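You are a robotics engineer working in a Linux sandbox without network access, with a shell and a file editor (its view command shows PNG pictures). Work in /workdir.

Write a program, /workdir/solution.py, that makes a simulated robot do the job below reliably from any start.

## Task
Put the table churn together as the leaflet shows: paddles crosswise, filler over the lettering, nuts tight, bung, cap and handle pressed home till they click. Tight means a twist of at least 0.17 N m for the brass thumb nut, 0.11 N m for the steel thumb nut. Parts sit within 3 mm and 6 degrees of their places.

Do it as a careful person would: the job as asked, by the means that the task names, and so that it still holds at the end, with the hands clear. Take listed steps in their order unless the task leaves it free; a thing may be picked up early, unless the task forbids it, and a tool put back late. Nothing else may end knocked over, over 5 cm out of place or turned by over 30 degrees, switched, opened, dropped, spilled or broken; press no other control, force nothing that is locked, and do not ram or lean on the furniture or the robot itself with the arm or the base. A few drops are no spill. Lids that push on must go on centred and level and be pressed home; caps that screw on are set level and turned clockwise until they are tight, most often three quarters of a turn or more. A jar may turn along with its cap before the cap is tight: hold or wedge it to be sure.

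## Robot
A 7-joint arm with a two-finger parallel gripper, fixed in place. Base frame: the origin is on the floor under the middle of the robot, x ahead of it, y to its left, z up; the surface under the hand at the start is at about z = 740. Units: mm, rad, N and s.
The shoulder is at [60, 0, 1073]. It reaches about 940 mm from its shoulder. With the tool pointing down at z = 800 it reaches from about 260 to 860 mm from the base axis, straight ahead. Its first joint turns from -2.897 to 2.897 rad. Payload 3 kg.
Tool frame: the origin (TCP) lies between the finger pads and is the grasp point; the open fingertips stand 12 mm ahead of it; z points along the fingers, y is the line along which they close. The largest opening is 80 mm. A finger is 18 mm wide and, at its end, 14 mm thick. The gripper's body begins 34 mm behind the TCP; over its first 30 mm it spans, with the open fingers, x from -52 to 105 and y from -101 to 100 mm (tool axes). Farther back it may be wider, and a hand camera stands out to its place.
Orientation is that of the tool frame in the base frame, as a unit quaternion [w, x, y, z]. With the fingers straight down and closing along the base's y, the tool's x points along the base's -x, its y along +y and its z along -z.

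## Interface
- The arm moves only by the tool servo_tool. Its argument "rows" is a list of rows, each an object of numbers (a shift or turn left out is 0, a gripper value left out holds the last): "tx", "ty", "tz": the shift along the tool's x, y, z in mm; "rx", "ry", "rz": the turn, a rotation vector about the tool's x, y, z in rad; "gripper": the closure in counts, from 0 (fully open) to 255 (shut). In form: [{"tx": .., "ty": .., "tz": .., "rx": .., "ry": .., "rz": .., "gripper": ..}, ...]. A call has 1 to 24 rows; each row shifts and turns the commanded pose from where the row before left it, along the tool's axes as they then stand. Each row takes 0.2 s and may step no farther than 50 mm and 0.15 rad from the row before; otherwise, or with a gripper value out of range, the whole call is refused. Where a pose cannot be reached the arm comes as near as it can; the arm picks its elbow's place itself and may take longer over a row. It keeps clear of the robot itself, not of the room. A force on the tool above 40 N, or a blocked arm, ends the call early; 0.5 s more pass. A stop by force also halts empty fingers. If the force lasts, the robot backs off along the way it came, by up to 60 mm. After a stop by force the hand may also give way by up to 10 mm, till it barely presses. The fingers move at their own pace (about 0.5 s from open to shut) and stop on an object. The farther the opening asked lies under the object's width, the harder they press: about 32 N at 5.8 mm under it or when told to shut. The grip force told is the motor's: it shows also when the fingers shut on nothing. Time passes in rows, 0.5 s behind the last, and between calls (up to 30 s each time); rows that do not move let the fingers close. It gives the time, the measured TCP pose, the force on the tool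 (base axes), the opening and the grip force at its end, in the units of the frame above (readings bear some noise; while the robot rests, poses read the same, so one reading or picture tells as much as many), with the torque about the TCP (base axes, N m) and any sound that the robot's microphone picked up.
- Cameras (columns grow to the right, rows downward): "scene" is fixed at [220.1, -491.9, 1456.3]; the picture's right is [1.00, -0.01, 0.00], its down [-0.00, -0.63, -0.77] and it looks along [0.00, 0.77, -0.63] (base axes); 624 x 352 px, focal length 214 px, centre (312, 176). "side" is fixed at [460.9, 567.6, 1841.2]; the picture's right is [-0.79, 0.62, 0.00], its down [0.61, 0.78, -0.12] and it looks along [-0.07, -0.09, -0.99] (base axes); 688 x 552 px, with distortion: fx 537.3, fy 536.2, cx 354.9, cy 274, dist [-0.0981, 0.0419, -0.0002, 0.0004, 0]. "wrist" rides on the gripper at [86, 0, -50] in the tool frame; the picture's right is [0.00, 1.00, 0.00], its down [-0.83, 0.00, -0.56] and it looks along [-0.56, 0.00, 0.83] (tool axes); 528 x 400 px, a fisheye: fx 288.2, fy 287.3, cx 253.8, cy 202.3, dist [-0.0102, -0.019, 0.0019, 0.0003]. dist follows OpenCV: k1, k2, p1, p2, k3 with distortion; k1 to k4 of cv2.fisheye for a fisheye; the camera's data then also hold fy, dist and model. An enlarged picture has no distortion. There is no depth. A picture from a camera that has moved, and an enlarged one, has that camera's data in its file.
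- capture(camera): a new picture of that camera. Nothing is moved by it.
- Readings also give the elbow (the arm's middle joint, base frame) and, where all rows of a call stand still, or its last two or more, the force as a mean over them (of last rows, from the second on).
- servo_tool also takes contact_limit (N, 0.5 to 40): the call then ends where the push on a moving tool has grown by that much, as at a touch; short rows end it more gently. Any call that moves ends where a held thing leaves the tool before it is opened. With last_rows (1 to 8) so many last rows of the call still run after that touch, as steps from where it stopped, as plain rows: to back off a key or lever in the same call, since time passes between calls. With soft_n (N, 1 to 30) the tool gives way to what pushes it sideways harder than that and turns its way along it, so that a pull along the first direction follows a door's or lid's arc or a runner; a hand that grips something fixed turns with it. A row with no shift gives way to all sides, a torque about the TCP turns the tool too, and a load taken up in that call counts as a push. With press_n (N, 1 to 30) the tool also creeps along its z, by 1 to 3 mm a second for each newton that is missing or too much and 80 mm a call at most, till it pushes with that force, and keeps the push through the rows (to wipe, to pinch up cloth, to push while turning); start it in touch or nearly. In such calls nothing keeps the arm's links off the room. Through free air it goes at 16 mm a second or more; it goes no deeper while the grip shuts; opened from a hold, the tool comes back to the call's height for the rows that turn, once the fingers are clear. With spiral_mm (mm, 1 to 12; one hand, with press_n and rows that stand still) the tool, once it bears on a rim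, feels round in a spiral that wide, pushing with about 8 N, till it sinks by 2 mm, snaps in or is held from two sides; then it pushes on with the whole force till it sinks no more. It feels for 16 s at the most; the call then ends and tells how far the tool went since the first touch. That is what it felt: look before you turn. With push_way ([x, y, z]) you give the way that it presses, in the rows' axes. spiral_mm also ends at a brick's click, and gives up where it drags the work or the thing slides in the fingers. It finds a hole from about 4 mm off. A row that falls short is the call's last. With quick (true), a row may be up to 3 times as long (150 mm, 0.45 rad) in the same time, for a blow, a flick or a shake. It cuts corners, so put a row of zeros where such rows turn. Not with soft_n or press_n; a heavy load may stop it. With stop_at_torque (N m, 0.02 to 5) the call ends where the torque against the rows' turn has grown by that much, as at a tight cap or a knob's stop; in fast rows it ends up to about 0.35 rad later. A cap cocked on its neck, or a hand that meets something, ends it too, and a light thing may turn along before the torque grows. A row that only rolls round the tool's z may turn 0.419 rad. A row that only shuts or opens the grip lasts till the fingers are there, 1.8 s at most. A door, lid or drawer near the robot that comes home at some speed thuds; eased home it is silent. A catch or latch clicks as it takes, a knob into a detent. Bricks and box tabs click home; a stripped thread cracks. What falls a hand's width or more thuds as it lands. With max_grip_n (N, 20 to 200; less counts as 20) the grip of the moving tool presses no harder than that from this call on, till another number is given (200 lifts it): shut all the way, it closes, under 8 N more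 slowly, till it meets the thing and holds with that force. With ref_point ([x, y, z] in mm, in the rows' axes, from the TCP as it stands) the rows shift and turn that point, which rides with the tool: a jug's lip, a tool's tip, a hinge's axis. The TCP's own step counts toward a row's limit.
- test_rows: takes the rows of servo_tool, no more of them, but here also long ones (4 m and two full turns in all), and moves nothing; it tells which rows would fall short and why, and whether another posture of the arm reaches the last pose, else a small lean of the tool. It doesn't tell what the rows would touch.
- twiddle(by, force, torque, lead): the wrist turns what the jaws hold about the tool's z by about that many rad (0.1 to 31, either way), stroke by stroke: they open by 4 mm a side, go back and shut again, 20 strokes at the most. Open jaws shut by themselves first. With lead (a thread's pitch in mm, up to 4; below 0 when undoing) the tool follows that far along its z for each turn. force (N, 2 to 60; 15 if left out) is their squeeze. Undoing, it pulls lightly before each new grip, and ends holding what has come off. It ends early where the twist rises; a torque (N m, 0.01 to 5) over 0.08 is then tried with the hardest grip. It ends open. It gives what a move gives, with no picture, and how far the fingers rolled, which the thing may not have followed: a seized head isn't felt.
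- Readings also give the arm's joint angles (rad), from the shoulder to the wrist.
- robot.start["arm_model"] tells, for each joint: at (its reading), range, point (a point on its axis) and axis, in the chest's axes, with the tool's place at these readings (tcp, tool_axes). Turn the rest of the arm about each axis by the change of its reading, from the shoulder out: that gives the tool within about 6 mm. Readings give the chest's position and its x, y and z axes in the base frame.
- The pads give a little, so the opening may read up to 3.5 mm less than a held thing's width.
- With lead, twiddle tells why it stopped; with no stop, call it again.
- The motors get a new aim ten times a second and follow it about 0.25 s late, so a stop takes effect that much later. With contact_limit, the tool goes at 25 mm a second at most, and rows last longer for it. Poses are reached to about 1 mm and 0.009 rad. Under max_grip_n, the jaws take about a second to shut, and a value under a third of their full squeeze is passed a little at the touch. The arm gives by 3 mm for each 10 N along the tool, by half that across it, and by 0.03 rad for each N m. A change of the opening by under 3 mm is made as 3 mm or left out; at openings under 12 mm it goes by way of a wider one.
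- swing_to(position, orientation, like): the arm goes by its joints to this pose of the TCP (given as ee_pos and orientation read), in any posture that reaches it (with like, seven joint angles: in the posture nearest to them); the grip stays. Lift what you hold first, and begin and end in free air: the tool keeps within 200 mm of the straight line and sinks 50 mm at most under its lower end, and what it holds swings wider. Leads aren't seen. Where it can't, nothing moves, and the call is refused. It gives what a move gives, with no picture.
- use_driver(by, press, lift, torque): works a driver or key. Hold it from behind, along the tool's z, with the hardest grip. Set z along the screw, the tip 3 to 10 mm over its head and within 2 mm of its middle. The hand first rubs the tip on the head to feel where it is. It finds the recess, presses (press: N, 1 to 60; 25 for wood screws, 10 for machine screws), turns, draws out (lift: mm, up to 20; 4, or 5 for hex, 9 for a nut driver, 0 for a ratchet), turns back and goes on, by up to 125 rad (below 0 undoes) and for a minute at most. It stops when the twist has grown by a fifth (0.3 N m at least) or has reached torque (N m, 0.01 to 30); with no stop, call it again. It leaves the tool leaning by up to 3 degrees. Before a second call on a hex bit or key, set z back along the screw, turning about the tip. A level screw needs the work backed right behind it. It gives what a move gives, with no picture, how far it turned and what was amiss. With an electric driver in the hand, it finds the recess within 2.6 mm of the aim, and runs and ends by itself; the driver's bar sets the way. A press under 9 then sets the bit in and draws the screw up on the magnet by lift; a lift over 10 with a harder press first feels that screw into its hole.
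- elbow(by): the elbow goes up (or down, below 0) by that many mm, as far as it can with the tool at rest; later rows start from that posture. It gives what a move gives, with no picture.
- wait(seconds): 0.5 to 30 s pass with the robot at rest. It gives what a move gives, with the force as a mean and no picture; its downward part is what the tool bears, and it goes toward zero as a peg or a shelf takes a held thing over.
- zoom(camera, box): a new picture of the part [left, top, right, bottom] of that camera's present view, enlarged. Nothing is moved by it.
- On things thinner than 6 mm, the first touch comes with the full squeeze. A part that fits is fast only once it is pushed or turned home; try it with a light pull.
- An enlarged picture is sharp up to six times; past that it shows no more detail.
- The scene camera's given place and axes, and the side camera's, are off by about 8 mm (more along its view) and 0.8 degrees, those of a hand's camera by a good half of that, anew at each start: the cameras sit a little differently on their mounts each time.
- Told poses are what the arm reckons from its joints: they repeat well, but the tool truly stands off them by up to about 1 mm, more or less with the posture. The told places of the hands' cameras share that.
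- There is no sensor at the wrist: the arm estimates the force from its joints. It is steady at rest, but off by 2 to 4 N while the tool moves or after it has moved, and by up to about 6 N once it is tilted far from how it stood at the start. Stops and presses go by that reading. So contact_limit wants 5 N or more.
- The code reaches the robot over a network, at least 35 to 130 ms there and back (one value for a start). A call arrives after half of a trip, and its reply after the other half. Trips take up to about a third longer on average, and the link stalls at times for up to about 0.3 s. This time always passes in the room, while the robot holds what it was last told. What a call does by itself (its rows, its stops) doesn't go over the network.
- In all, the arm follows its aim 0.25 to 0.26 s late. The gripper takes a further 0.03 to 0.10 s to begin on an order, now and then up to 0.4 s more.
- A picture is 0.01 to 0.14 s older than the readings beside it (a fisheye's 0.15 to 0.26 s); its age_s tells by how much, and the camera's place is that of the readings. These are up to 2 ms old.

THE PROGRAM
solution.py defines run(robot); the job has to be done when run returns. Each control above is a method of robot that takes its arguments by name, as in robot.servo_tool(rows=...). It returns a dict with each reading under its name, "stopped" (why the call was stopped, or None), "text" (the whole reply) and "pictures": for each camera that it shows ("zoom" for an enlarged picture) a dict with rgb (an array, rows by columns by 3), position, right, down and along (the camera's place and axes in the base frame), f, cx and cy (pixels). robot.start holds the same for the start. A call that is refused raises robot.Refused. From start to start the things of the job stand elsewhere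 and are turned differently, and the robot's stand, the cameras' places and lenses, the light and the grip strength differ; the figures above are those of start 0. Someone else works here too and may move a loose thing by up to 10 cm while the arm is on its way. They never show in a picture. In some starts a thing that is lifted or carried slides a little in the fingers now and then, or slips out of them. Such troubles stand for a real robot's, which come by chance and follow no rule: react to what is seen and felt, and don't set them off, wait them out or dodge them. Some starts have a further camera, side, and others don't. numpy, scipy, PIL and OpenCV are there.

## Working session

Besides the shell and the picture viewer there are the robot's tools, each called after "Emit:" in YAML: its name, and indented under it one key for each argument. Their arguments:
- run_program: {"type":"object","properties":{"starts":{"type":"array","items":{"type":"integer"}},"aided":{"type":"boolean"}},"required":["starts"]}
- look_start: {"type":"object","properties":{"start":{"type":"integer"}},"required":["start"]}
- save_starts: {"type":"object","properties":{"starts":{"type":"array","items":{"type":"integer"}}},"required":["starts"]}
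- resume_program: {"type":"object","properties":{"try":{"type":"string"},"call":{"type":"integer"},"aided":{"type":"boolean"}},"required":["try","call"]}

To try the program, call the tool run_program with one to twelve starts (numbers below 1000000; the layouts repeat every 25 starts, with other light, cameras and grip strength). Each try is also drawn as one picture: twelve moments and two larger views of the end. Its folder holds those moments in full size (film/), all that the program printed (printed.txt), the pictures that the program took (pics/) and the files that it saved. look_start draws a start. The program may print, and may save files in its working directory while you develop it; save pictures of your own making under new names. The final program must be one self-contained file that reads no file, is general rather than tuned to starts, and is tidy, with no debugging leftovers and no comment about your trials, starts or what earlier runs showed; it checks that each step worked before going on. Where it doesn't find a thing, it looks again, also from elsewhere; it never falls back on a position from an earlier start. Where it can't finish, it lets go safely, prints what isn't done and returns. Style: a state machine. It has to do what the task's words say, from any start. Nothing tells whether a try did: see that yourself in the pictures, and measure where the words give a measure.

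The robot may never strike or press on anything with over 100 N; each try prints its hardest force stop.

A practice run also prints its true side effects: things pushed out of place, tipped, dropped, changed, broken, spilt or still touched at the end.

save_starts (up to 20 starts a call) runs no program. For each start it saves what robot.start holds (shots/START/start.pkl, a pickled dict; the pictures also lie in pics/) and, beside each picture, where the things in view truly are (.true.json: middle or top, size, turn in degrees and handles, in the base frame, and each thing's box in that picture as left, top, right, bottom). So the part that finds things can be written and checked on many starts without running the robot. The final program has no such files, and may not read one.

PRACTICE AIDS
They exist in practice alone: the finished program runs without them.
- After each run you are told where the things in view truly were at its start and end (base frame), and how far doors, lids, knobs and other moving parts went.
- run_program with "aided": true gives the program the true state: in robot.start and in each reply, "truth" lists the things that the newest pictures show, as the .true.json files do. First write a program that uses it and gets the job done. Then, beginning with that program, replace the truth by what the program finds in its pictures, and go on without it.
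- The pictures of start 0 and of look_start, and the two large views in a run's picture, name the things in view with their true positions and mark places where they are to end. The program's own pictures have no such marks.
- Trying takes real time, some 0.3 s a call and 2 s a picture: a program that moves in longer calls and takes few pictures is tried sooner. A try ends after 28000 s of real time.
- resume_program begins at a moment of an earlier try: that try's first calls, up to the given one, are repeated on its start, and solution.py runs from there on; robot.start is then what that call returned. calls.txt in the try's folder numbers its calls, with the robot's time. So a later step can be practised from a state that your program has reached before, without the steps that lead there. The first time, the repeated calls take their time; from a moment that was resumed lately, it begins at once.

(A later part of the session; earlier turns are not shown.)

```bash
cd /workdir; cat src/p3_arm.py; cat src/p0_base.py
```

```text
# ---------------------------------------------------------------- the arm

SHOULDER = np.array([60.0, 0.0, 1073.0])
UPPER_ARM, FOREARM, FULL_STRETCH, EASY_STRETCH = 326.6, 392.8, 712.0, 700.0
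TWIST_RANGE = (-2.0, 3.57)
DOWN = turn(Y, np.pi)
OPEN, TIPS, NUT_PLAY = 80.0, 12.0, 10.0
SINKING = 10.0      # mm a row: slow enough for a force stop to be gentle
UPPER_HAND = (Block((20, 94), (-18, 18), (-90, -45)), Block((94, 107), (-18, 18), (-90, -60)),
              Block((-52, -20), (-50, 50), (-100, -45)), Block((-62, 62), (-104, 104), (-150, -100)))


def bearing(point):
    return np.arctan2(point[1] - SHOULDER[1], point[0] - SHOULDER[0])


def distance_out(point):
    return np.hypot(point[0] - SHOULDER[0], point[1] - SHOULDER[1])


def place_at(angle, distance, z=TABLE):
    return SHOULDER * (1, 1, 0) + distance * heading(angle) + z * Z


def pointing_down(place, yaw, lean=0.0):
    """A tool pose; at yaw = bearing the camera is on the robot's side, and a lean lowers it."""
    return standing(place, yaw) @ turn(Y, -lean) @ DOWN


def arm_points(tool):
    """Flange, wrist and elbow with the elbow up, and the way along which the forearm turns."""
    along = tool[:3, 2]
    flange = tool[:3, 3] - 207 * along
    out = heading(bearing(flange))
    wrist = flange - 88 * unit(np.cross(along, np.cross(Z, out)))
    span = np.linalg.norm(wrist - SHOULDER)
    slope = np.arcsin((wrist[2] - SHOULDER[2]) / span)
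    slope -= np.arccos(min(1, (span ** 2 + FOREARM ** 2 - UPPER_ARM ** 2) / (2 * span * FOREARM)))
    elbow = wrist - FOREARM * (np.cos(slope) * out + np.sin(slope) * Z)
    return flange, wrist, elbow, np.cos(slope - 0.21) * out + np.sin(slope - 0.21) * Z


def stretch(tool):
    return np.linalg.norm(arm_points(tool)[1] - SHOULDER)


def to_polar(tool):
    """Bearing, distance, height, twist about the vertical and the two tilts of a tool pose."""
    place = tool[:3, 3]
    axes = (turn(Z, -bearing(place)) @ tool @ DOWN)[:3, :3]
    tilt = unit(np.cross(Z, axes[:, 2])) * tilt_of(axes)
    twist = wrapped(yaw_of(rotation(-tilt) @ axes) - np.mean(TWIST_RANGE)) + np.mean(TWIST_RANGE)
    return np.array([bearing(place), distance_out(place), place[2], twist, *tilt[:2]])


def from_polar(polar):
    angle, distance, z, twist, *tilt = polar
    return standing(place_at(angle, distance, z), angle) @ pose(axes=rotation([*tilt, 0])) @ turn(Z, twist) @ DOWN


def wrist_hinge(tool):
    """The wrist's bend, as a sine that is 0 where it is straight, and the axis about which it bends."""
    flange, _, _, forearm = arm_points(tool)
    side, hinge = heading(bearing(flange) + QUARTER), np.cross(forearm, tool[:3, 2])
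    return hinge @ side, unit(hinge + max(0, 0.05 - hinge @ side) * side)


def arm_links(tool):
    """Ends and radius of the capsules that enclose wrist and forearm, which bulges out along the wrist's hinge."""
    flange, wrist, elbow, _ = arm_points(tool)
    bulge = wrist + 85 * wrist_hinge(tool)[1]
    return (apply(tool, -150 * Z), flange, 55), (flange, wrist, 65), (wrist, elbow, 75), (wrist, bulge, 64), (bulge, elbow, 55)


def wrist_angles(tool):
    """The wrist's bend and how much of its roll is left either way."""
    (bend, hinge), twist = wrist_hinge(tool), to_polar(tool)[3]
    roll = twist + wrapped(np.arctan2(-tool[:3, 0] @ hinge, tool[:3, 1] @ hinge) - twist)
    return bend, min(min(roll, twist) - TWIST_RANGE[0], TWIST_RANGE[1] - max(roll, twist))


def in_reach(tool, limit=FULL_STRETCH, least=(-0.35, 0.0)):
    """Whether the arm takes that pose within that stretch and with at least those wrist angles."""
    return 270 < stretch(tool) <= limit and all(np.greater(wrist_angles(tool), least))


def drawn_in(tool, limit):
    """The pose moved toward the shoulder's axis as far as the arm is too short for it."""
    for _ in range(3):
        tool = shifted(tool, -max(stretch(tool) - limit, 0) * heading(bearing(tool[:3, 3])))
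    return tool


def arc(start, goal, limit):
    """The way round the shoulder from start to goal."""
    a, b = to_polar(start), to_polar(goal)
    b[0] = a[0] + wrapped(b[0] - a[0])
    return lambda share: drawn_in(from_polar(a + share * (b - a)), limit)


def straight(start, goal):
    swing = rotation_vector(start[:3, :3].T @ goal[:3, :3])
    return lambda share: pose(start[:3, 3] + share * (goal[:3, 3] - start[:3, 3]), start[:3, :3] @ rotation(share * swing))


def gap(a, b):
    """Distance and angle between two poses."""
    return np.linalg.norm(a[:3, 3] - b[:3, 3]), np.linalg.norm(rotation_vector(a[:3, :3].T @ b[:3, :3]))


def rows_through(poses):
    steps = [inverse(a) @ b for a, b in zip(poses, poses[1:])]
    return [dict(zip(('tx', 'ty', 'tz', 'rx', 'ry', 'rz'), map(float, (*s[:3, 3], *rotation_vector(s[:3, :3])))))
            for s in steps]


def grip_row(opening):
    return {'gripper': round(255 * (1 - min(opening, OPEN) / OPEN))}


@lru_cache(maxsize=None)
def hand_boxes(opening):
    return np.array([(b.x, b.y, b.z) for b in (*hand_shape(opening).solids, *UPPER_HAND)], float)


def height_over_table(tool, opening):
    return tool[2, 3] + (hand_boxes(round(opening)) * tool[2, :3, None]).min(2).sum(1).min() - TABLE


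def clearance(tool, opening, cloud, load=None):
    """The least distance of hand, wrist and load from the obstacle points and the table, up to 22 mm."""
    boxes, least = hand_boxes(round(opening)), height_over_table(tool, opening) + 1
    if load is not None:
        boxes = np.concatenate([boxes, [np.c_[load.min(0), load.max(0)]]])
        least = min(least, apply(tool, load)[:, 2].min() - TABLE)
    local = apply(inverse(tool), cloud)
    for axis, low, high in zip(range(3), boxes[..., 0].min(0), boxes[..., 1].max(0)):
        local = local[abs(local[:, axis] - (low + high) / 2) < (high - low) / 2 + 22]
    outside = np.maximum(np.maximum(boxes[..., 0] - local[:, None], local[:, None] - boxes[..., 1]), 0)
    least = min(least, np.sqrt((outside ** 2).sum(2).min(initial=22 ** 2)))
    for a, b, radius in arm_links(tool) if least > 0 else ():
        high = cloud[cloud[:, 2] > min(a[2], b[2]) - radius - 22] - a
        share = np.clip(high @ (b - a) / ((b - a) @ (b - a)), 0, 1)[:, None]
        least = min(least, np.linalg.norm(high - share * (b - a), axis=1).min(initial=1e3) - radius)
    return least


class Arm:
    """Moves the robot and takes its pictures."""

    def __init__(self, robot):
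        self.robot, self.clicks = robot, 0
        self.lens = robot.start['pictures']['wrist']
        self._note(robot.start)
        self.told_mount = inverse(self.tool) @ self._camera(self.lens)
        if 'arm_model' in robot.start:
            axes = squared_up(np.array(robot.start['arm_model']['tool_axes']) @ robot.start['chest axes']).T
            self.told_mount = inverse(pose(self.tool[:3, 3], axes)) @ self._camera(self.lens)
        self.mount = self.told_mount.copy()

    @staticmethod
    def _camera(picture):
        return pose(picture['position'], squared_up([picture['right'], picture['down'], picture['along']]).T)

    def _note(self, reply):
        w, x, y, z = reply['orientation']
        self.reply, self.tool = reply, pose(reply['ee_pos'], Rotation.from_quat([x, y, z, w]).as_matrix())
        self.opening = reply['grip_width']
        self.clicks += 'snap' in str(reply.get('heard')) or 'click' in str(reply.get('heard'))

    def call(self, control, **arguments):
        try:
            self._note(getattr(self.robot, control)(**arguments))
        except self.robot.Refused as refusal:
            raise Trouble(f'{control} was refused: {refusal}') from refusal
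        if 'left the tool' in str(self.reply['stopped']):
            raise Trouble('the part has slipped out of the fingers')
        return self.reply

    def grip(self, opening):
        self.call('servo_tool', rows=[grip_row(opening), {}])

    def spin(self, start, angle, width):
        """One stroke on a free-running nut of that width: open, back to the start, shut and turn clockwise."""
        count, back = int(np.ceil(angle / 0.4)), yaw_of(inverse(self.tool) @ start)
        rows = [grip_row(width + NUT_PLAY)] + [{'rz': float(back / count)}] * count + rows_through([self.tool @ turn(Z, back), start])
        rows += [{}, grip_row(0)] + [{'rz': float(angle / count)}] * count + [{}]
        if stopped := self.call('servo_tool', rows=rows)['stopped']:
            raise Trouble(f'the nut was not turned: {stopped}')
        if abs(self.opening - width) > 3:
            raise Trouble('the nut is not between the fingers')

    def follow(self, path, speed=42.0, rest=1):
        """Runs along a path in free air, easing in and out and sinking slowly; speed is in mm a row."""
        shares = np.linspace(0, 1, 17)
        poses = [path(share) for share in shares]
        steps = [(*gap(a, b), a[2, 3] - b[2, 3]) for a, b in zip(poses, poses[1:])]
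        costs = np.r_[0, np.cumsum(np.divide(steps, (speed, 0.13, SINKING)).max(1) + 1e-6)]
        calls = int(np.ceil(costs[-1] / 17))
        paces = np.r_[0, 0.25, 0.6, np.ones(max(0, int(np.ceil(costs[-1] / calls - 1.7)))), 0.6, 0.25]
        for index in range(calls):
            marks = np.interp((index + paces.cumsum() / paces.sum()) / calls * costs[-1], costs, shares)
            stopped = self.call('servo_tool', rows=rows_through([path(mark) for mark in marks]) + [{}] * rest)['stopped']
            if stopped:
                raise Trouble(f'a move was stopped: {stopped}')

    def move(self, goal, speed=20.0, rest=3):
        """Goes straight to the goal; after a full rest it has to be there."""
        for _ in range(2):
            self.follow(straight(self.tool, goal), speed, rest)
            if rest < 3 or max(np.divide(gap(self.tool, goal), (3.5, 0.035))) < 1:
                return
            if any('leant on' in reading for reading in self.reply):
                break
        raise Trouble('the arm fell short of its goal')

    def rise(self, height):
        """Goes slowly straight up, out from among the parts."""
        self.move(shifted(self.tool, height * Z), speed=10, rest=0)

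    def lift_elbow(self):
        if abs(self.reply['joint angles'][2]) > 0.6:
            self.call('elbow', by=60.0)

    def unwind(self):
        """Rises high over the table and goes by the joints into the plain posture with the elbow up, if there is a way."""
        angle = bearing(self.tool[:3, 3])
        goal = pointing_down(place_at(angle, 570, 1090), angle + 0.8)
        self.move(drawn_in(shifted(self.tool, max(0, goal[2, 3] - self.tool[2, 3]) * Z), FULL_STRETCH), speed=30, rest=1)
        x, y, z, w = Rotation.from_matrix(goal[:3, :3]).as_quat().tolist()
        with suppress(Trouble):
            self.call('swing_to', position=goal[:3, 3].tolist(), orientation=[w, x, y, z],
                      like=[float(angle), 0.3, 0.0, 1.9, 0.0, 1.0, -0.8])

    def hop(self, goal, cloud, load):
        """Goes up, across and down, no higher than the obstacles ask, and tells whether it got there."""
        limit = max(EASY_STRETCH, min(stretch(self.tool), 718), stretch(goal))
        for height in max(self.tool[2, 3], goal[2, 3]) + np.arange(0, 320, 20):
            a, b = (shifted(end, (height - end[2, 3]) * Z) for end in (self.tool, goal))
            across = arc(a, b, limit)
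            count = int(max(np.divide(gap(a, b), (14, 0.12)))) + 2
            if all(clearance(across(share), self.opening, cloud, load) > 12 for share in np.linspace(0, 1, count)):
                break
        for end in (across(0), across(1)):
            if max(np.divide(gap(self.tool, end), (2, 0.02))) > 1 and gap(end, goal)[0] > 8:
                self.follow(arc(self.tool, end, limit))
                self.lift_elbow()
                if gap(self.tool, end)[0] > 60:
                    return False
        self.follow(arc(self.tool, goal, limit + 1), rest=3)
        self.lift_elbow()
        return max(np.divide(gap(self.tool, goal), (15, 0.08))) < 1

    def travel(self, goal, cloud, load=None):
        """Goes over the obstacles to the goal; where the joints are wound up, it unwinds them first."""
        joints = self.reply['joint angles']
        if abs(joints[2]) > 1.2 or abs(joints[4]) > 1.7 or not self.hop(goal, cloud, load):
            self.unwind()
            if not self.hop(goal, cloud, load):
                raise Trouble('the arm does not get there')

    def feel(self, goal, limit=7.0, step=1.0):
        """Creeps toward the goal and tells whether it touched something on the way."""
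        count = max(1, int(np.ceil(max(np.divide(gap(self.tool, goal), (step, 0.02))))))
        path = straight(self.tool, goal)
        rows = rows_through([path(share) for share in np.linspace(0, 1, count + 1)])
        for end in range((count - 1) % 24 + 1, count + 1, 24):
            if self.call('servo_tool', rows=rows[max(0, end - 24):end], contact_limit=limit)['stopped']:
                return True
        return False

    def push(self):
        """Pushes straight down, harder each time, till a click has been heard."""
        for force in (14.0, 20.0, 26.0, 32.0):
            if not self.clicks:
                depth = 9 + 0.6 * force
                self.feel(shifted(self.tool, -depth * Z), force, depth / 23)

    def viewpoint(self, target, distance, yaw, slant):
        """The tool pose that looks at the target from that far, slanted so much from the vertical."""
        tool = pointing_down(target, yaw, slant - tilt_of(self.mount))
        return shifted(tool, target - apply(tool @ self.mount, distance * Z))

    def look(self, points=None, load=None):
        """An enlarged picture that takes in the points, or the widest one; a load is a shape and its pose in the hand."""
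        frame, size, middle = np.array(self.lens['rgb'].shape[1::-1]), 380.0, np.array([self.lens['cx'], self.lens['cy']])
        if points is not None:
            seen = apply(inverse(self.tool @ self.mount), points)
            off_axis = np.arctan2(np.linalg.norm(seen[:, :2], axis=1), seen[:, 2])
            pixels = np.clip(middle + self.lens['f'] * off_axis[:, None] * unit(seen[:, :2]), 0, frame)
            size, middle = np.clip(np.ptp(pixels, axis=0).max(), 88, size), (pixels.min(0) + pixels.max(0)) / 2
        corner = np.clip(middle - size / 2, 0, frame - size)
        picture = self.robot.zoom(camera='wrist', box=[float(v) for v in (*corner, *(corner + size))])['pictures']['zoom']
        self.tool = pose(self.tool[:3, 3], (self._camera(picture) @ inverse(self.told_mount))[:3, :3])
        return View(picture, self.tool, self.opening, self.mount, load)


"""Puts the table churn together in the leaflet's order, with the wrist camera as the only eye.

Every part has an edge model that is fitted to enlarged pictures: on the table, in the hand and
on the churn.  A state machine takes each part through find, pick, mount, secure and check.
Units are mm, rad, N and s.  A pose is a 4 x 4 matrix; a part's z axis points up when it is mounted.
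"""
import copy
from contextlib import suppress
from dataclasses import dataclass
from enum import Enum, auto
from functools import lru_cache
from itertools import islice, product

import cv2
import numpy as np
from scipy.ndimage import gaussian_filter1d
from scipy.optimize import linear_sum_assignment
from scipy.spatial import cKDTree
from scipy.spatial.transform import Rotation

TABLE = 740.0
X, Y, Z = np.eye(3)
QUARTER = np.pi / 2


class Trouble(Exception):
    """A step didn't go as planned."""


# ---------------------------------------------------------------- poses

def rotation(vector):
    return cv2.Rodrigues(np.asarray(vector, float))[0]


def rotation_vector(axes):
    return cv2.Rodrigues(np.ascontiguousarray(axes))[0].ravel()


def squared_up(axes):
    """The nearest true rotation."""
    u, _, vt = np.linalg.svd(np.asarray(axes, float))
    return u @ vt


def pose(place=(0, 0, 0), axes=np.eye(3)):
    result = np.eye(4)
    result[:3, :3], result[:3, 3] = axes, place
    return result


def rigid(frame):
    """The frame without the rounding errors that long chains of products pile up."""
    return pose(frame[:3, 3], squared_up(frame[:3, :3]))


def turn(axis, angle):
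    return pose(axes=rotation(axis * angle))


def standing(place, yaw):
    return pose(place, rotation(Z * yaw))


def inverse(frame):
    return pose(-frame[:3, 3] @ frame[:3, :3], frame[:3, :3].T)


def apply(frame, points):
    return np.asarray(points, float) @ frame[:3, :3].T + frame[:3, 3]


def shifted(frame, shift):
    return pose(frame[:3, 3] + shift, frame[:3, :3])


def spun(frame, angle):
    """The frame turned about the vertical through its origin."""
    return pose(frame[:3, 3], rotation(Z * angle) @ frame[:3, :3])


def yaw_of(frame):
    return np.arctan2(frame[1, 0] - frame[0, 1], frame[0, 0] + frame[1, 1])


def tilt_of(frame):
    return np.arccos(np.clip(frame[2, 2], -1, 1))


def wrapped(angle, period=2 * np.pi):
    return (angle + period / 2) % period - period / 2


def unit(vector):
    return vector / (np.linalg.norm(vector, axis=-1, keepdims=True) + 1e-12)


def heading(angle):
    return np.array([np.cos(angle), np.sin(angle), 0.0])


def around(count, span=2 * np.pi):
    return np.arange(count) * span / count


def spaced(low, high, pitch):
    return np.linspace(low, high, int(np.ceil(abs(high - low) / pitch)) + 1)
```

```bash
cd /workdir; for s in 114 115; do echo == $s; grep -n twiddle runs/043_start$s/calls.txt | cut -c1-200 | head -40; done; ls runs/043_start114; ls runs/043_start114/pics | head
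```

```text
== 114
398:398 916.4 s twiddle
400:400 928.3 s twiddle
402:402 940.1 s twiddle
404:404 956.3 s twiddle
406:406 975.5 s twiddle
419:419 1014.5 s twiddle
421:421 1026.9 s twiddle
609:609 1434.5 s twiddle
611:611 1445.6 s twiddle
613:613 1457.3 s twiddle
615:615 1468.5 s twiddle
617:617 1484.5 s twiddle
619:619 1498.7 s twiddle
== 115
410:410 980.7 s twiddle
412:412 991.9 s twiddle
414:414 1003.9 s twiddle
416:416 1020.8 s twiddle
418:418 1035.0 s twiddle
431:431 1070.0 s twiddle
433:433 1082.8 s twiddle
435:435 1096.5 s twiddle
437:437 1114.3 s twiddle
439:439 1127.8 s twiddle
629:629 1545.4 s twiddle
631:631 1556.0 s twiddle
633:633 1566.8 s twiddle
635:635 1577.3 s twiddle
637:637 1594.3 s twiddle
639:639 1607.9 s twiddle
calls.txt
film
film.png
pics
printed.txt
solution.py
000_scene.json
000_scene.png
000_side.json
000_side.png
000_wrist.json
000_wrist.png
007_zoom.json
007_zoom.png
010_zoom.json
010_zoom.png
```

```bash
cd /workdir; sed -n 295,400p runs/043_start114/calls.txt | awk '{printf "%s|", $0} END {print ""}'; ls runs/043_start114/pics | grep png | tr '\n' ' '; echo; sed -n 305,412p runs/043_start115/calls.txt | awk '{printf "%s|", $0} END {print ""}'; ls runs/043_start115/pics | grep png | tr '\n' ' '; cat dev/dbg.py; cat dev/build.py; cat src/p4_parts.py
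```

```text
295 651.4 s elbow|296 651.5 s zoom|297 657.0 s servo_tool|298 662.1 s servo_tool|299 662.2 s zoom|300 664.1 s servo_tool|301 664.2 s zoom|302 667.9 s servo_tool|303 667.9 s zoom|304 671.1 s servo_tool|305 671.1 s zoom|306 673.0 s servo_tool|307 676.2 s servo_tool|308 676.2 s zoom|309 677.8 s servo_tool|310 680.9 s servo_tool|311 684.1 s servo_tool|312 687.4 s servo_tool|313 690.0 s servo_tool|314 692.4 s servo_tool|315 694.4 s servo_tool|316 698.4 s servo_tool|317 703.3 s servo_tool|318 707.5 s servo_tool|319 712.2 s servo_tool|320 716.5 s servo_tool|321 721.0 s servo_tool|322 725.2 s servo_tool|323 729.4 s servo_tool|324 731.3 s servo_tool|325 733.0 s servo_tool|326 734.8 s servo_tool|327 737.7 s servo_tool|328 737.8 s zoom|329 740.6 s servo_tool|330 743.0 s servo_tool|331 743.0 s zoom|332 746.2 s servo_tool|333 746.3 s zoom|334 748.0 s servo_tool|335 751.9 s servo_tool|336 756.9 s servo_tool|337 757.0 s zoom|338 758.9 s servo_tool|339 761.3 s servo_tool|340 762.4 s servo_tool|341 765.2 s servo_tool|342 769.4 s servo_tool|343 771.0 s elbow|344 771.0 s zoom|345 773.3 s servo_tool|346 776.1 s servo_tool|347 777.9 s servo_tool|348 779.0 s servo_tool|349 780.8 s servo_tool|350 782.1 s servo_tool|351 783.3 s servo_tool|352 786.0 s servo_tool|353 788.0 s servo_tool|354 788.0 s zoom|355 790.0 s servo_tool|356 792.4 s servo_tool|357 793.5 s servo_tool|358 796.1 s servo_tool|359 798.1 s servo_tool|360 801.3 s servo_tool|361 801.3 s zoom|362 803.3 s servo_tool|363 803.3 s zoom|364 803.5 s zoom|365 805.4 s servo_tool|366 807.4 s servo_tool|367 809.3 s servo_tool|368 813.0 s servo_tool|369 814.2 s servo_tool|370 815.9 s servo_tool|371 817.7 s servo_tool|372 819.9 s servo_tool|373 819.9 s zoom|374 821.5 s servo_tool|375 824.4 s servo_tool|376 827.8 s servo_tool|377 830.1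 s servo_tool|378 833.2 s servo_tool|379 835.1 s servo_tool|380 839.0 s servo_tool|381 843.9 s servo_tool|382 848.2 s servo_tool|383 852.4 s servo_tool|384 856.4 s servo_tool|385 861.0 s servo_tool|386 866.0 s servo_tool|387 870.4 s servo_tool|388 874.4 s servo_tool|389 878.1 s servo_tool|390 882.1 s servo_tool|391 886.3 s servo_tool|392 890.5 s servo_tool|393 895.1 s servo_tool|394 899.5 s servo_tool|395 903.2 s servo_tool|396 904.2 s servo_tool|397 908.5 s servo_tool|398 916.4 s twiddle|399 920.7 s servo_tool|400 928.3 s twiddle|
000_scene.png 000_side.png 000_wrist.png 007_zoom.png 010_zoom.png 012_zoom.png 015_zoom.png 018_zoom.png 022_zoom.png 024_zoom.png 027_zoom.png 029_zoom.png 032_zoom.png 034_zoom.png 038_zoom.png 042_zoom.png 046_zoom.png 049_zoom.png 052_zoom.png 056_zoom.png 058_zoom.png 061_zoom.png 063_zoom.png 067_zoom.png 071_zoom.png 075_zoom.png 080_zoom.png 082_zoom.png 086_zoom.png 091_zoom.png 095_zoom.png 101_zoom.png 107_zoom.png 116_zoom.png 118_zoom.png 119_zoom.png 131_zoom.png 133_zoom.png 135_zoom.png 141_zoom.png 149_zoom.png 152_zoom.png 153_zoom.png 167_zoom.png 169_zoom.png 171_zoom.png 177_zoom.png 185_zoom.png 187_zoom.png 188_zoom.png 202_zoom.png 204_zoom.png 206_zoom.png 212_zoom.png 221_zoom.png 223_zoom.png 224_zoom.png 238_zoom.png 241_zoom.png 243_zoom.png 245_zoom.png 247_zoom.png 254_zoom.png 265_zoom.png 267_zoom.png 268_zoom.png 283_zoom.png 286_zoom.png 288_zoom.png 294_zoom.png 302_zoom.png 304_zoom.png 305_zoom.png 314_zoom.png 336_zoom.png 339_zoom.png 343_zoom.png 346_zoom.png 348_zoom.png 350_zoom.png 352_zoom.png 355_zoom.png 377_zoom.png 380_zoom.png 382_zoom.png 386_zoom.png 394_zoom.png 404_zoom.png 411_zoom.png 413_zoom.png 414_zoom.png 424_zoom.png 464_zoom.png 480_zoom.png 483_zoom.png 485_zoom.png 487_zoom.png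 489_zoom.png 493_zoom.png 502_zoom.png 504_zoom.png 505_zoom.png 516_zoom.png 519_zoom.png 522_zoom.png 527_zoom.png 535_zoom.png 537_zoom.png 538_zoom.png 548_zoom.png 551_zoom.png 553_zoom.png 557_zoom.png 565_zoom.png 567_zoom.png 568_zoom.png 580_zoom.png 582_zoom.png 584_zoom.png 589_zoom.png 597_zoom.png 600_zoom.png 601_zoom.png 611_zoom.png 614_zoom.png 616_zoom.png 622_zoom.png 629_zoom.png 631_zoom.png 632_zoom.png 642_zoom.png 686_zoom.png 688_zoom.png 690_zoom.png 694_zoom.png 697_zoom.png 705_zoom.png 715_zoom.png 722_zoom.png 724_zoom.png 725_zoom.png 736_zoom.png 739_zoom.png 741_zoom.png 
305 668.5 s servo_tool|306 671.7 s servo_tool|307 673.4 s servo_tool|308 676.6 s servo_tool|309 676.6 s zoom|310 679.8 s servo_tool|311 682.4 s servo_tool|312 682.6 s zoom|313 685.4 s servo_tool|314 686.3 s elbow|315 686.4 s zoom|316 692.0 s servo_tool|317 697.1 s servo_tool|318 697.2 s zoom|319 699.7 s servo_tool|320 699.8 s zoom|321 703.5 s servo_tool|322 703.6 s zoom|323 707.0 s servo_tool|324 707.1 s zoom|325 709.1 s servo_tool|326 712.3 s servo_tool|327 712.4 s zoom|328 714.1 s servo_tool|329 717.3 s servo_tool|330 720.5 s servo_tool|331 724.3 s servo_tool|332 726.9 s servo_tool|333 729.1 s servo_tool|334 731.2 s servo_tool|335 735.3 s servo_tool|336 739.5 s servo_tool|337 743.7 s servo_tool|338 748.4 s servo_tool|339 753.1 s servo_tool|340 757.8 s servo_tool|341 762.5 s servo_tool|342 767.2 s servo_tool|343 771.7 s servo_tool|344 776.1 s servo_tool|345 780.8 s servo_tool|346 785.5 s servo_tool|347 790.0 s servo_tool|348 794.7 s servo_tool|349 799.4 s servo_tool|350 801.0 s servo_tool|351 802.8 s servo_tool|352 804.6 s servo_tool|353 807.9 s servo_tool|354 807.9 s zoom|355 811.1 s servo_tool|356 813.7 s servo_tool|357 813.8 s zoom|358 817.0 s servo_tool|359 817.1 s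 zoom|360 818.5 s servo_tool|361 822.2 s servo_tool|362 825.8 s servo_tool|363 830.8 s servo_tool|364 830.9 s zoom|365 833.0 s servo_tool|366 835.4 s servo_tool|367 836.6 s servo_tool|368 839.4 s servo_tool|369 841.5 s servo_tool|370 846.5 s servo_tool|371 846.6 s zoom|372 848.6 s servo_tool|373 848.7 s zoom|374 849.0 s zoom|375 851.0 s servo_tool|376 853.0 s servo_tool|377 855.0 s servo_tool|378 857.3 s servo_tool|379 859.9 s servo_tool|380 863.0 s servo_tool|381 864.2 s servo_tool|382 866.0 s servo_tool|383 867.8 s servo_tool|384 870.4 s servo_tool|385 870.5 s zoom|386 872.1 s servo_tool|387 876.0 s servo_tool|388 879.6 s servo_tool|389 882.0 s servo_tool|390 884.9 s servo_tool|391 886.9 s servo_tool|392 891.0 s servo_tool|393 895.2 s servo_tool|394 899.3 s servo_tool|395 903.6 s servo_tool|396 908.8 s servo_tool|397 913.6 s servo_tool|398 918.0 s servo_tool|399 922.5 s servo_tool|400 927.2 s servo_tool|401 932.1 s servo_tool|402 936.8 s servo_tool|403 940.9 s servo_tool|404 945.1 s servo_tool|405 949.9 s servo_tool|406 953.8 s servo_tool|407 958.0 s servo_tool|408 960.0 s servo_tool|409 964.3 s servo_tool|410 980.7 s twiddle|411 984.3 s servo_tool|412 991.9 s twiddle|
000_scene.png 000_side.png 000_wrist.png 007_zoom.png 010_zoom.png 012_zoom.png 015_zoom.png 018_zoom.png 022_zoom.png 024_zoom.png 027_zoom.png 029_zoom.png 032_zoom.png 034_zoom.png 037_zoom.png 041_zoom.png 045_zoom.png 048_zoom.png 051_zoom.png 055_zoom.png 059_zoom.png 063_zoom.png 067_zoom.png 069_zoom.png 072_zoom.png 075_zoom.png 079_zoom.png 083_zoom.png 087_zoom.png 091_zoom.png 094_zoom.png 100_zoom.png 109_zoom.png 111_zoom.png 112_zoom.png 124_zoom.png 127_zoom.png 129_zoom.png 135_zoom.png 143_zoom.png 146_zoom.png 147_zoom.png 161_zoom.png 164_zoom.png 166_zoom.png 172_zoom.png 180_zoom.png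 182_zoom.png 183_zoom.png 197_zoom.png 200_zoom.png 202_zoom.png 208_zoom.png 215_zoom.png 224_zoom.png 232_zoom.png 234_zoom.png 235_zoom.png 248_zoom.png 251_zoom.png 254_zoom.png 256_zoom.png 258_zoom.png 264_zoom.png 270_zoom.png 283_zoom.png 292_zoom.png 294_zoom.png 295_zoom.png 309_zoom.png 312_zoom.png 314_zoom.png 321_zoom.png 328_zoom.png 330_zoom.png 331_zoom.png 341_zoom.png 354_zoom.png 358_zoom.png 361_zoom.png 364_zoom.png 366_zoom.png 368_zoom.png 370_zoom.png 373_zoom.png 403_zoom.png 406_zoom.png 408_zoom.png 413_zoom.png 421_zoom.png 423_zoom.png 424_zoom.png 435_zoom.png 475_zoom.png 498_zoom.png 501_zoom.png 504_zoom.png 506_zoom.png 509_zoom.png 514_zoom.png 523_zoom.png 525_zoom.png 526_zoom.png 536_zoom.png 539_zoom.png 541_zoom.png 545_zoom.png 552_zoom.png 554_zoom.png 555_zoom.png 567_zoom.png 570_zoom.png 572_zoom.png 577_zoom.png 584_zoom.png 586_zoom.png 587_zoom.png 599_zoom.png 601_zoom.png 603_zoom.png 608_zoom.png 615_zoom.png 618_zoom.png 619_zoom.png 630_zoom.png 633_zoom.png 635_zoom.png 640_zoom.png 647_zoom.png 649_zoom.png 650_zoom.png 659_zoom.png 705_zoom.png 708_zoom.png 710_zoom.png 714_zoom.png 718_zoom.png 728_zoom.png 737_zoom.png 745_zoom.png 747_zoom.png 748_zoom.png 760_zoom.png 763_zoom.png 765_zoom.png # ---- debugging harness (never part of the final program)
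import zlib, pickle, sys, time, base64, traceback
KINDS={k.name:k for k in list(globals().values()) if isinstance(k,Kind)}
SHAPES={id(k.shape):n for n,k in KINDS.items()}; SHAPES[id(STUD)]='stud'
NAMES={'churn crock':'crock','churn spindle':'spindle','churn paddle':'paddle','paddle collar':'collar','churn lid':'lid','churn pinion':'pinion','crank wheel':'wheel','brass thumb nut':'brass nut','spindle cap':'cap','steel thumb nut':'steel nut','crank handle':'handle','filler bung':'bung','spindle holder':'spindle holder'}
QUIET=False; T0=time.time()
import builtins, re
LOG=open('log.txt','w'); BRIEF=[]
def print(*a):
    s=' '.join(map(str,a)); LOG.write(s+'\n'); LOG.flush()
    if not s.startswith((' ','==')): BRIEF.append(f'#{SPY.n} '+s.replace('a move was stopped: stopped in row','row').replace('; the commanded pose is now the measured one','')[-900 if 'Trace' in s else 0:][:900 if 'Trace' in s else 110])
class Spy:
    def __init__(s,robot,n0=0):
        s.r=robot; s.Refused=robot.Refused; s.start=robot.start; s.n=n0; s.truth=[]; s.views={}; s.fits=[]; s.marks=[]; s.q=[]
    def __getattr__(s,name):
        f=getattr(s.r,name)
        def g(**k):
            r=f(**k); s.n+=1
            if 'truth' in r: s.truth=r['truth'] if isinstance(r['truth'],list) else r['truth']['things']
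            if 'ee_pos' in r:
                odd={a:b for a,b in k.items() if a!='rows'}; grip=[x['gripper'] for x in k.get('rows',[]) if 'gripper' in x]
                extra={a:b for a,b in r.items() if a not in ('stopped','text','time_s','ee_pos','orientation','wrist_force','moment','grip_width','grasp_force','joint angles','elbow','chest position','chest axes','pictures','truth',"joints allow a turn about the tool's z of") and 'mean' not in a and not a.startswith('stop') and not (name=='elbow' and a.startswith('out of'))}
                s.q.append((s.n,name,r['ee_pos'],r['joint angles'],r['elbow'],r['time_s']))
                if name=='twiddle' and not r['stopped']: return r
                if name=='swing_to': odd={'q':r['joint angles']}
                if name=='elbow': odd={'by':round(k['by']),'q':r['joint angles']}
                if QUIET is not None and (r['stopped'] or not QUIET) and (odd or grip or r['stopped'] or extra) and not (name=='elbow' or list(odd)==['contact_limit'] and not r['stopped'] and not extra):
                    print(f'   #{s.n} {name} {odd or ""} {grip or ""} p={r["ee_pos"]} F={r["wrist_force"]} M={r["moment"]} w={r["grip_width"]} {extra or ""} {(r["stopped"] or "").replace("the force on the tool changed by as much as was asked; the commanded pose now lies on the row's line, as far along as the tool got","TOUCH")[:300]}')
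            return r
        return g
def brief(T): return f'{T[:3,3].round(2)} yaw {np.degrees(yaw_of(T)):.1f} tilt {np.degrees(tilt_of(T)):.1f}'
def name_of(shape): return SHAPES.get(id(shape),'other')
def overlay(view,shape,T,others,text,name):
    im=np.uint8(view.image).copy(); P,uv,n=view.edges(shape,T,others)
    if len(P):
        off,st=view.nearest_edges(uv,n,3)
        for p,o,s in zip(uv,off,st): cv2.circle(im,tuple(np.int32(p*16)),16,(0,90,255) if abs(o)<1.5 and s>.3 else (255,0,255),-1,cv2.LINE_AA,4)
    cv2.putText(im,text,(4,20),0,.6,(0,0,0),4); cv2.putText(im,text,(4,20),0,.6,(255,255,0),1); cv2.imwrite(name,im[...,::-1],[cv2.IMWRITE_JPEG_QUALITY,85])
_look,_locate=Arm.look,locate
def look_(self,points=None,load=None):
    v=_look(self,points,load); v.n=SPY.n; v.truth=SPY.truth
    SPY.views[v.n]=dict(f=v.focal,c=v.centre,tool=v.tool,w=self.opening,truth=SPY.truth,mount=v.mount.copy(),load=load and (name_of(load[0]),load[1])); return v
Arm.look=look_
LOUD=[True]
def locate(views,shape,starts,reach,spread=ON_TABLE,others=(),*a,**k):
    t=time.process_time(); T,s=_locate(views,shape,starts,reach,spread,others,*a,**k)
    if LOUD[0] and not isinstance(views[0].n,str):
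        print(f'   fit#{views[0].n} {name_of(shape)} {s:.2f} {brief(T)} ({time.process_time()-t:.1f}s)')
        SPY.fits.append(dict(views=[v.n for v in views],shape=name_of(shape),starts=starts,reach=reach,spread=spread,others=[(name_of(x),y) for x,y in others],a=a,k=k,T=T,s=s,mount=views[0].mount.copy()))
        for v in views[:2]: overlay(v,shape,T,others,f'{v.n} {name_of(shape)} {s:.2f}',f'f{v.n:04d}_{name_of(shape).split()[0]}.jpg')
    return T,s
_held=Job.measure_held
def held_(self,*a):
    was=self.held; ok=_held(self,*a); print('   held',ok,brief(DOWN@self.held),'rot',rotation_vector((self.held@inverse(was))[:3,:3]).round(3),'moved',(self.held[:3,3]-was[:3,3]).round(2)); return ok
Job.measure_held=held_
_insert,_inspect,_calibrate=Job.insert,Job.inspect,calibrate
def insert_(self,last):
    try: _insert(self,last)
    finally: print('   proud',(self.arm.tool[:3,3]-last[:3,3]).round(1))
def inspect_(self,thing,yaw):
    F=_inspect(self,thing,yaw); E=None if F is None else inverse(thing.frame)@F
    print('   check',thing.kind.name,'NONE' if F is None else brief(E)); return F
def calibrate(views,pads,shape,frame):
    r=_calibrate(views,pads,shape,frame); print('   calib',round(r[1],2),pads.mount[:3,3].round(2),r[0][:3,3].round(1)); return r
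Job.insert,Job.inspect=insert_,inspect_
_rec=recognise
def recognise(view,kind,patch,white,others,*a):
    LOUD[0]=False; t=time.process_time(); T,s=_rec(view,kind,patch,white,others,*a); LOUD[0]=True
    if T is None: return T,s
    P=apply(T,kind.shape.patch); tint=tints(np.median(view.colours(view.project(P)[None])[0],0),white)
    for e in REC.values():
        if e[0] is not view: e[0]._maps={}
    REC.setdefault(view.n,[view,len(patch)*4,patch.mean(0),[]])[3].append((s,kind,T,tint,time.process_time()-t)); return T,s
REC={}
_ident=Job.identify
def ident_(self,*a):
    REC.clear(); _ident(self,*a)
    for n,(v,A,c,L) in REC.items():
        L.sort(key=lambda x:-x[0]); tr=[t for t in v.truth if t['name'] in NAMES]; tr=min(tr,key=lambda t:np.linalg.norm(c[:2]-t['centre'][:2])) if tr else None
        if self.surveys>1 or L[0][0]<.5 or len(L)>1 and L[1][0]>L[0][0]-.15 or tr and NAMES[tr['name']]!=L[0][1].name: print(f'   patch#{n} A={A} {c[:2].round()}',tr and (tr['name'],round(np.linalg.norm(c[:2]-tr['centre'][:2]))),L[0][3].round(2),' '.join(f'{k.name}={s:.2f}/t{tilt_of(T):.1f}' for s,k,T,*_ in L[:3]),f'{sum(x[4] for x in L):.1f}s')
        overlay(v,L[0][1].shape,L[0][2],(),f'{n} {L[0][1].name} {L[0][0]:.2f}',f'p{n:04d}.jpg')
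    REC.clear(); cv2.imwrite(f'map{SPY.n:04d}.png',255-255*self.table.covered[::-1])
Job.identify=ident_
_confirm=Job.confirm
def confirm_(self,view,kind,frame,known):
    LOUD[0]=False; T,s=_confirm(self,view,kind,frame,known); LOUD[0]=True
    print(f'   confirm#{view.n} {kind.name} {s:.2f} {apply(T,kind.shape.middle).round()} tilt {np.degrees(tilt_of(T)):.0f}'); return T,s
Job.confirm=confirm_
def freeze(job):
    d={k:v for k,v in job.__dict__.items() if k not in ('arm','things','part','pads','table','scenery')}
    d['grasp']=job.grasp and (job.grasp.tool,job.grasp.width,job.grasp.cost)
    d['tablez']=None if job.table is None else zlib.compress(job.table.covered.tobytes())
    return dict(d=d,things=[(t.kind.name,t.frame.tolist(),t.mounted) for t in job.things],part=job.things.index(job.part) if job.part in job.things else None,mount=job.arm.mount.tolist(),told=job.arm.told_mount.tolist(),tool=job.arm.tool.tolist(),opening=job.arm.opening,lens={k:(v if k!='rgb' else None) for k,v in job.arm.lens.items()})
def thaw(robot,st):
    job=Job.__new__(Job); arm=job.arm=Arm.__new__(Arm); arm.robot=robot; arm.lens=dict(st['lens'],rgb=np.zeros((400,528,3))); arm.mount=np.array(st['mount']); arm.told_mount=np.array(st['told']); arm.tool=np.array(st['tool']); arm.opening=st['opening']; arm.reply={'joint angles':[0]*7}; arm.clicks=0
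    job.landing=None; job.surveys=1; job.moves=0; job.calibrated=True; job.__dict__.update(st['d']); job.things=[Thing(KINDS[n],np.array(f),m) for n,f,m in st['things']]; job.part=None if st['part'] is None else job.things[st['part']]
    job.grasp=job.grasp and Grasp(*job.grasp)
    job.pads=None; job.table=None; job.scenery=np.zeros((0,3))
    if job.__dict__.pop('tablez'):
        job.table=TableMap.__new__(TableMap); job.table.covered=np.frombuffer(zlib.decompress(st['d']['tablez']),np.uint8).reshape(1100,1100).copy(); job.scenery=job.table.scenery()
    return job
def truth_frame(t):
    kind=KINDS[NAMES[t['name']]]; c=np.array(t['centre']); yaw=np.radians(t['yaw'])
    if kind is HANDLE: F=standing(c,yaw)@turn(Y,-np.radians(t['tilt'])); return shifted(F,-21*F[:3,2])
    return standing((c[0],c[1],744.5 if kind is SPINDLE else TABLE),yaw)
def cheat_survey(self):
    seen={}
    for cam in ('side','scene'):
        SPY.capture(camera=cam)
        for t in SPY.truth: seen[(t['name'],tuple(t['centre']))]=t
    self.things=[Thing(KINDS[NAMES[t['name']]],truth_frame(t),t['name']=='churn crock') for t in seen.values() if t['name'] in NAMES]
    return State.STUDY_CROCK
def wrap_state(name):
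    f=getattr(Job,name)
    def g(self):
        (name in ('next_step','find') or print(f'== {name} [{self.step.name}] call {SPY.n} t={SPY.q[-1][5] if SPY.q else 0:.0f} wall={time.time()-T0:.0f}')); SPY.marks.append(dict(n=SPY.n,state=name,step=self.index,blob=pickle.dumps(freeze(self))))
        if STOP and (self.index,name)==STOP or time.time()-T0>LIMIT: return State.END
        return f(self)
    setattr(Job,name,g)
RESUME=None; STOP=None; LIMIT=6000
def run(robot):
    global SPY
    for s in State:
        if hasattr(Job,s.name.lower()): wrap_state(s.name.lower())
    try:
        if RESUME:
            n,state,blob=RESUME; SPY=Spy(robot,n); job=thaw(SPY,pickle.loads(base64.b64decode(blob))); job.run(State[state.upper()])
        else:
            SPY=Spy(robot); job=Job(SPY); job.run()
    except Exception: print(traceback.format_exc()[-1500:])
    builtins.print('\n'.join(BRIEF[-8:]),f'wall={time.time()-T0:.0f} rss={__import__("resource").getrusage(0).ru_maxrss//1024}')
    pickle.dump(dict(views=SPY.views,fits=SPY.fits,marks=SPY.marks,q=SPY.q),open('log.pkl','wb'))
# build.py [extra files] [resume=RUN:STEP:STATE[:k]] [stop=STEP:STATE]
import glob,sys,pickle,base64
src=''.join(open(f).read() for f in sorted(glob.glob('/workdir/src/p[0-9]_*.py'))).rstrip()+'\n'
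for extra in sys.argv[1:]:
    if extra.startswith('resume='):
        run,step,state,*k=extra[7:].split(':'); run=glob.glob(f'/workdir/runs/{run}*')[0]
        m=[m for m in pickle.load(open(run+'/log.pkl','rb'))['marks'] if (m['step'],m['state'])==(int(step),state)][int(k[0]) if k else 0]
        src+=f"\nRESUME=({m['n']},{state!r},{base64.b64encode(m['blob'])!r})\n"; print('resume',run.split('/')[-1],'call',m['n'])
    elif extra.startswith('stop='):
        step,state=extra[5:].split(':'); src+=f"\nSTOP=({step},{state!r})\n"
    else: src+='\n\n'+open('/workdir/dev/'+extra).read()
open('/workdir/solution.py','w').write(src); compile(src,'solution.py','exec'); print(len(src.splitlines()),'lines')
# ---------------------------------------------------------------- the parts and the leaflet's steps

@dataclass
class Pinch:
    """The line or face on which a leaning hand may take a part; with no axis to close along, it is round there."""
    low: tuple
    high: tuple
    width: float
    axis: np.ndarray = None
    play: float = 0.0       # how far off that axis the fingers may close on an upright part
    floor: float = 0.0      # the height of the part's own shoulder that the fingertips have to clear

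    def points(self):
        return np.array(list(product(*[spaced(a, b, 1) for a, b in zip(self.low, self.high)])))


@dataclass(eq=False)
class Kind:
    """A sort of part and how it is gripped, in its own axes."""
    name: str
    shape: Shape
    tint: tuple             # of its main body, against the table's colour
    area: float             # that it covers on the table
    symmetry: int = 0       # how often it matches itself in a turn; 0 if it is round
    width: float = 0.0      # between the fingers, for a grip from straight above
    grip: tuple = (0, 0)    # (x, z) of the tool's point in that grip
    grip_turns: int = 24    # how many ways round the fingers may take it so
    pinches: tuple = ()
    falls: tuple = ()       # (pitch, roll) of the other attitudes in which it comes to rest
    likeness: tuple = ()    # changes of pose after which it looks nearly the same

    def turns(self, count):
        """So many turns to the full circle, as far as they differ for this kind."""
        return around(max(1, count // self.symmetry), 2 * np.pi / self.symmetry) if self.symmetry else np.zeros(1)


def end_pinch(shape):
    """Takes a lying part from end to end."""
    return Pinch((-4, -4, shape.middle[2]), (4, 4, shape.middle[2]), shape.high[2], Z)


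def round_kind(name, shape, tint, area, width, grip, waist, falls, likeness=()):
    pinches = Pinch((0, 0, waist[0]), (0, 0, waist[1]), width), end_pinch(shape)
    return Kind(name, shape, tint, area, 0, width, (0, grip), 24, pinches, falls, likeness)


def nut_kind(name, radius, height, tint, area, grip):
    return round_kind(name, nut_shape(radius, height), tint, area, round(2 * radius - 0.6, 1), grip, (3, height),
                      (ON_SIDE, ON_HEAD), (pose(height * Z) @ turn(X, np.pi),))


PALE_WOOD, DARK_WOOD, BRASS, STEEL = (0.16, 0.3, -0.1), (0.46, 0.32, -0.9), (0.25, 0.65, -0.5), (0.03, 0.03, -0.4)
ON_SIDE, ON_HEAD = (QUARTER, 0), (np.pi, 0)
ON_HOLDER = (1.7, 0), (1.7, 0.8)    # the attitudes of a lying spindle with its foot on the holder
CROCK = Kind('crock', crock_shape(), (0.5, 0.42, -0.9), 14000, 2)
HOLDER = Kind('spindle holder', holder_shape(), (0.3, 0.28, -0.45), 3700, 4)
SPINDLE = Kind('spindle', spindle_shape(), STEEL, 400, 4, 10, (0, 128), 4,
               tuple(Pinch((0, 0, z - 10), (0, 0, z + 10), 12.5) for z in (120, 85, 50)),
               ((1.61, 0),), (pose(158 * Z) @ turn(X, np.pi), *[turn(Z, a) for a in (-0.5, -0.25, 0.25, 0.5, 0.8)]))
PADDLE = Kind('paddle', paddle_shape(), PALE_WOOD, 1300, 2, 24, (0, 22), 2,
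              (Pinch((0, 0, 6), (0, 0, 24), 24, Y, 0.5),
               *[Pinch((26 * side, 0, 0), (50 * side, 0, 24), 8, Y) for side in (-1, 1)],
               *[Pinch((26 * side, -4, 12), (50 * side, 4, 12), 24, Z) for side in (-1, 1)]),
              ((QUARTER, QUARTER), (QUARTER, QUARTER + 0.16), (QUARTER, QUARTER - 0.16), ON_SIDE))
LID = Kind('lid', lid_shape(), PALE_WOOD, 13500, 1, 26, (30, 21.5), 2,
           (*[Pinch((15 * side, 0, 10), (35 * side, 0, BAR_TOP), 26, Y, 0, DISC_TOP) for side in (-1, 1)],
            Pinch((0, POST_Y, 24), (0, POST_Y, 41), 8, None, 0, BAR_TOP)))
WHEEL = Kind('wheel', wheel_shape(), (0.8, 0.15, -1.0), 3600, 1, 20, (0, 22), 2,
             (Pinch((0, 0, 8), (0, 0, WHEEL_HUB), 20, Y, 0.5, 6.5),), (), tuple(turn(Z, a) for a in around(4)[1:]))
PINION = Kind('pinion', pinion_shape(), BRASS, 600, 4, 21, (0, 22), 24,
              (Pinch((0, 0, 0), (0, 0, 20), 21, None, 0, 8), end_pinch(pinion_shape())),
              (ON_SIDE, (QUARTER, 0.17), (QUARTER, 0.35), ON_HEAD), (turn(Z, -np.pi / 6), turn(Z, np.pi / 6)))
BRASS_NUT = nut_kind('brass nut', 11.45, 14, BRASS, 420, 16)
STEEL_NUT = nut_kind('steel nut', 10.45, 12, STEEL, 370, 15)
COLLAR = round_kind('collar', collar_shape(), DARK_WOOD, 550, 25.8, 15, (0, 14), (ON_SIDE,))
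BUNG = round_kind('bung', bung_shape(), PALE_WOOD, 680, 29, 24, (8, 23), (ON_SIDE, ON_HEAD, (0.98, 0)))
CAP = round_kind('cap', cap_shape(), (0.2, 0.1, -1.3), 280, 18, 16, (0, 13.5), (ON_SIDE, ON_HEAD, (2.6, 0)))
HANDLE = round_kind('handle', handle_shape(), DARK_WOOD, 800, 21, 35, (24, 37), ((1.46, 0),))
STUD = stud_shape()


@dataclass(eq=False)
class Thing:
    kind: Kind
    frame: np.ndarray
    mounted: bool = False
    slack: float = 0.0      # the turns that a nut can still make freely

    @property
    def place(self):
        return self.frame[:3, 3]

    @property
    def cloud(self):
        return apply(self.frame, self.kind.shape.cloud)


class Finish(Enum):
    REST = auto()       # set down on its seat
    SLIDE = auto()      # let go on the spindle, to slide down to its seat
    PRESS = auto()      # pressed home till it clicks
    RUN_DOWN = auto()   # turned till it nearly bears, so that the lid stays level
    TIGHTEN = auto()    # turned till it is tight, and its fellow after it


@dataclass
class Step:
    """A part goes to its seat on a base; it meets peg or hole at the height entry, both in the base's axes."""
    name: str
    kind: Kind
    base: Kind
    seat: tuple
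    entry: float
    finish: Finish = Finish.REST
    proud: float = 0.0      # how far over its seat the fingers leave it
    torque: float = 0.0


HOLDER_FLOOR, FOOT, LID_SEAT = 4.3, 8.0, 100.0
STEPS = (
    Step('spindle', SPINDLE, CROCK, (0, 0, FOOT), BEARING_TOP),
    Step('first paddle', PADDLE, SPINDLE, (0, 0, FLANGE[1]), SPINDLE_LENGTH, Finish.SLIDE, 79),
    Step('collar', COLLAR, SPINDLE, (0, 0, FLANGE[1] + 24), SPINDLE_LENGTH, Finish.SLIDE, 62),
    Step('second paddle', PADDLE, SPINDLE, (0, 0, FLANGE[1] + 38), SPINDLE_LENGTH, Finish.SLIDE, 41),
    Step('lid', LID, CROCK, (0, 0, LID_SEAT), FOOT + SPINDLE_LENGTH),
    Step('first brass nut', BRASS_NUT, LID, (STUD_X, 0, LUG_TOP), STUD_TOP - LID_SEAT, Finish.RUN_DOWN, 6.2),
    Step('second brass nut', BRASS_NUT, LID, (-STUD_X, 0, LUG_TOP), STUD_TOP - LID_SEAT, Finish.TIGHTEN, 6.2, 0.17),
    Step('bung', BUNG, LID, (0, FILLER_Y, 0), DISC_TOP, Finish.PRESS, 5),
    Step('pinion', PINION, SPINDLE, (0, 0, LID_SEAT + BAR_TOP - FOOT), SPINDLE_LENGTH),
    Step('cap', CAP, SPINDLE, (0, 0, 140), SPINDLE_LENGTH, Finish.PRESS, 2),
    Step('wheel', WHEEL, LID, (0, POST_Y, POST_BOSS), POST_TOP),
    Step('steel nut', STEEL_NUT, LID, (0, POST_Y, 43), POST_TOP, Finish.TIGHTEN, 6.2, 0.11),
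    Step('handle', HANDLE, WHEEL, (CRANK_X, 0, CRANK_BOSS), CRANK_TOP, Finish.PRESS, 1),
)
```

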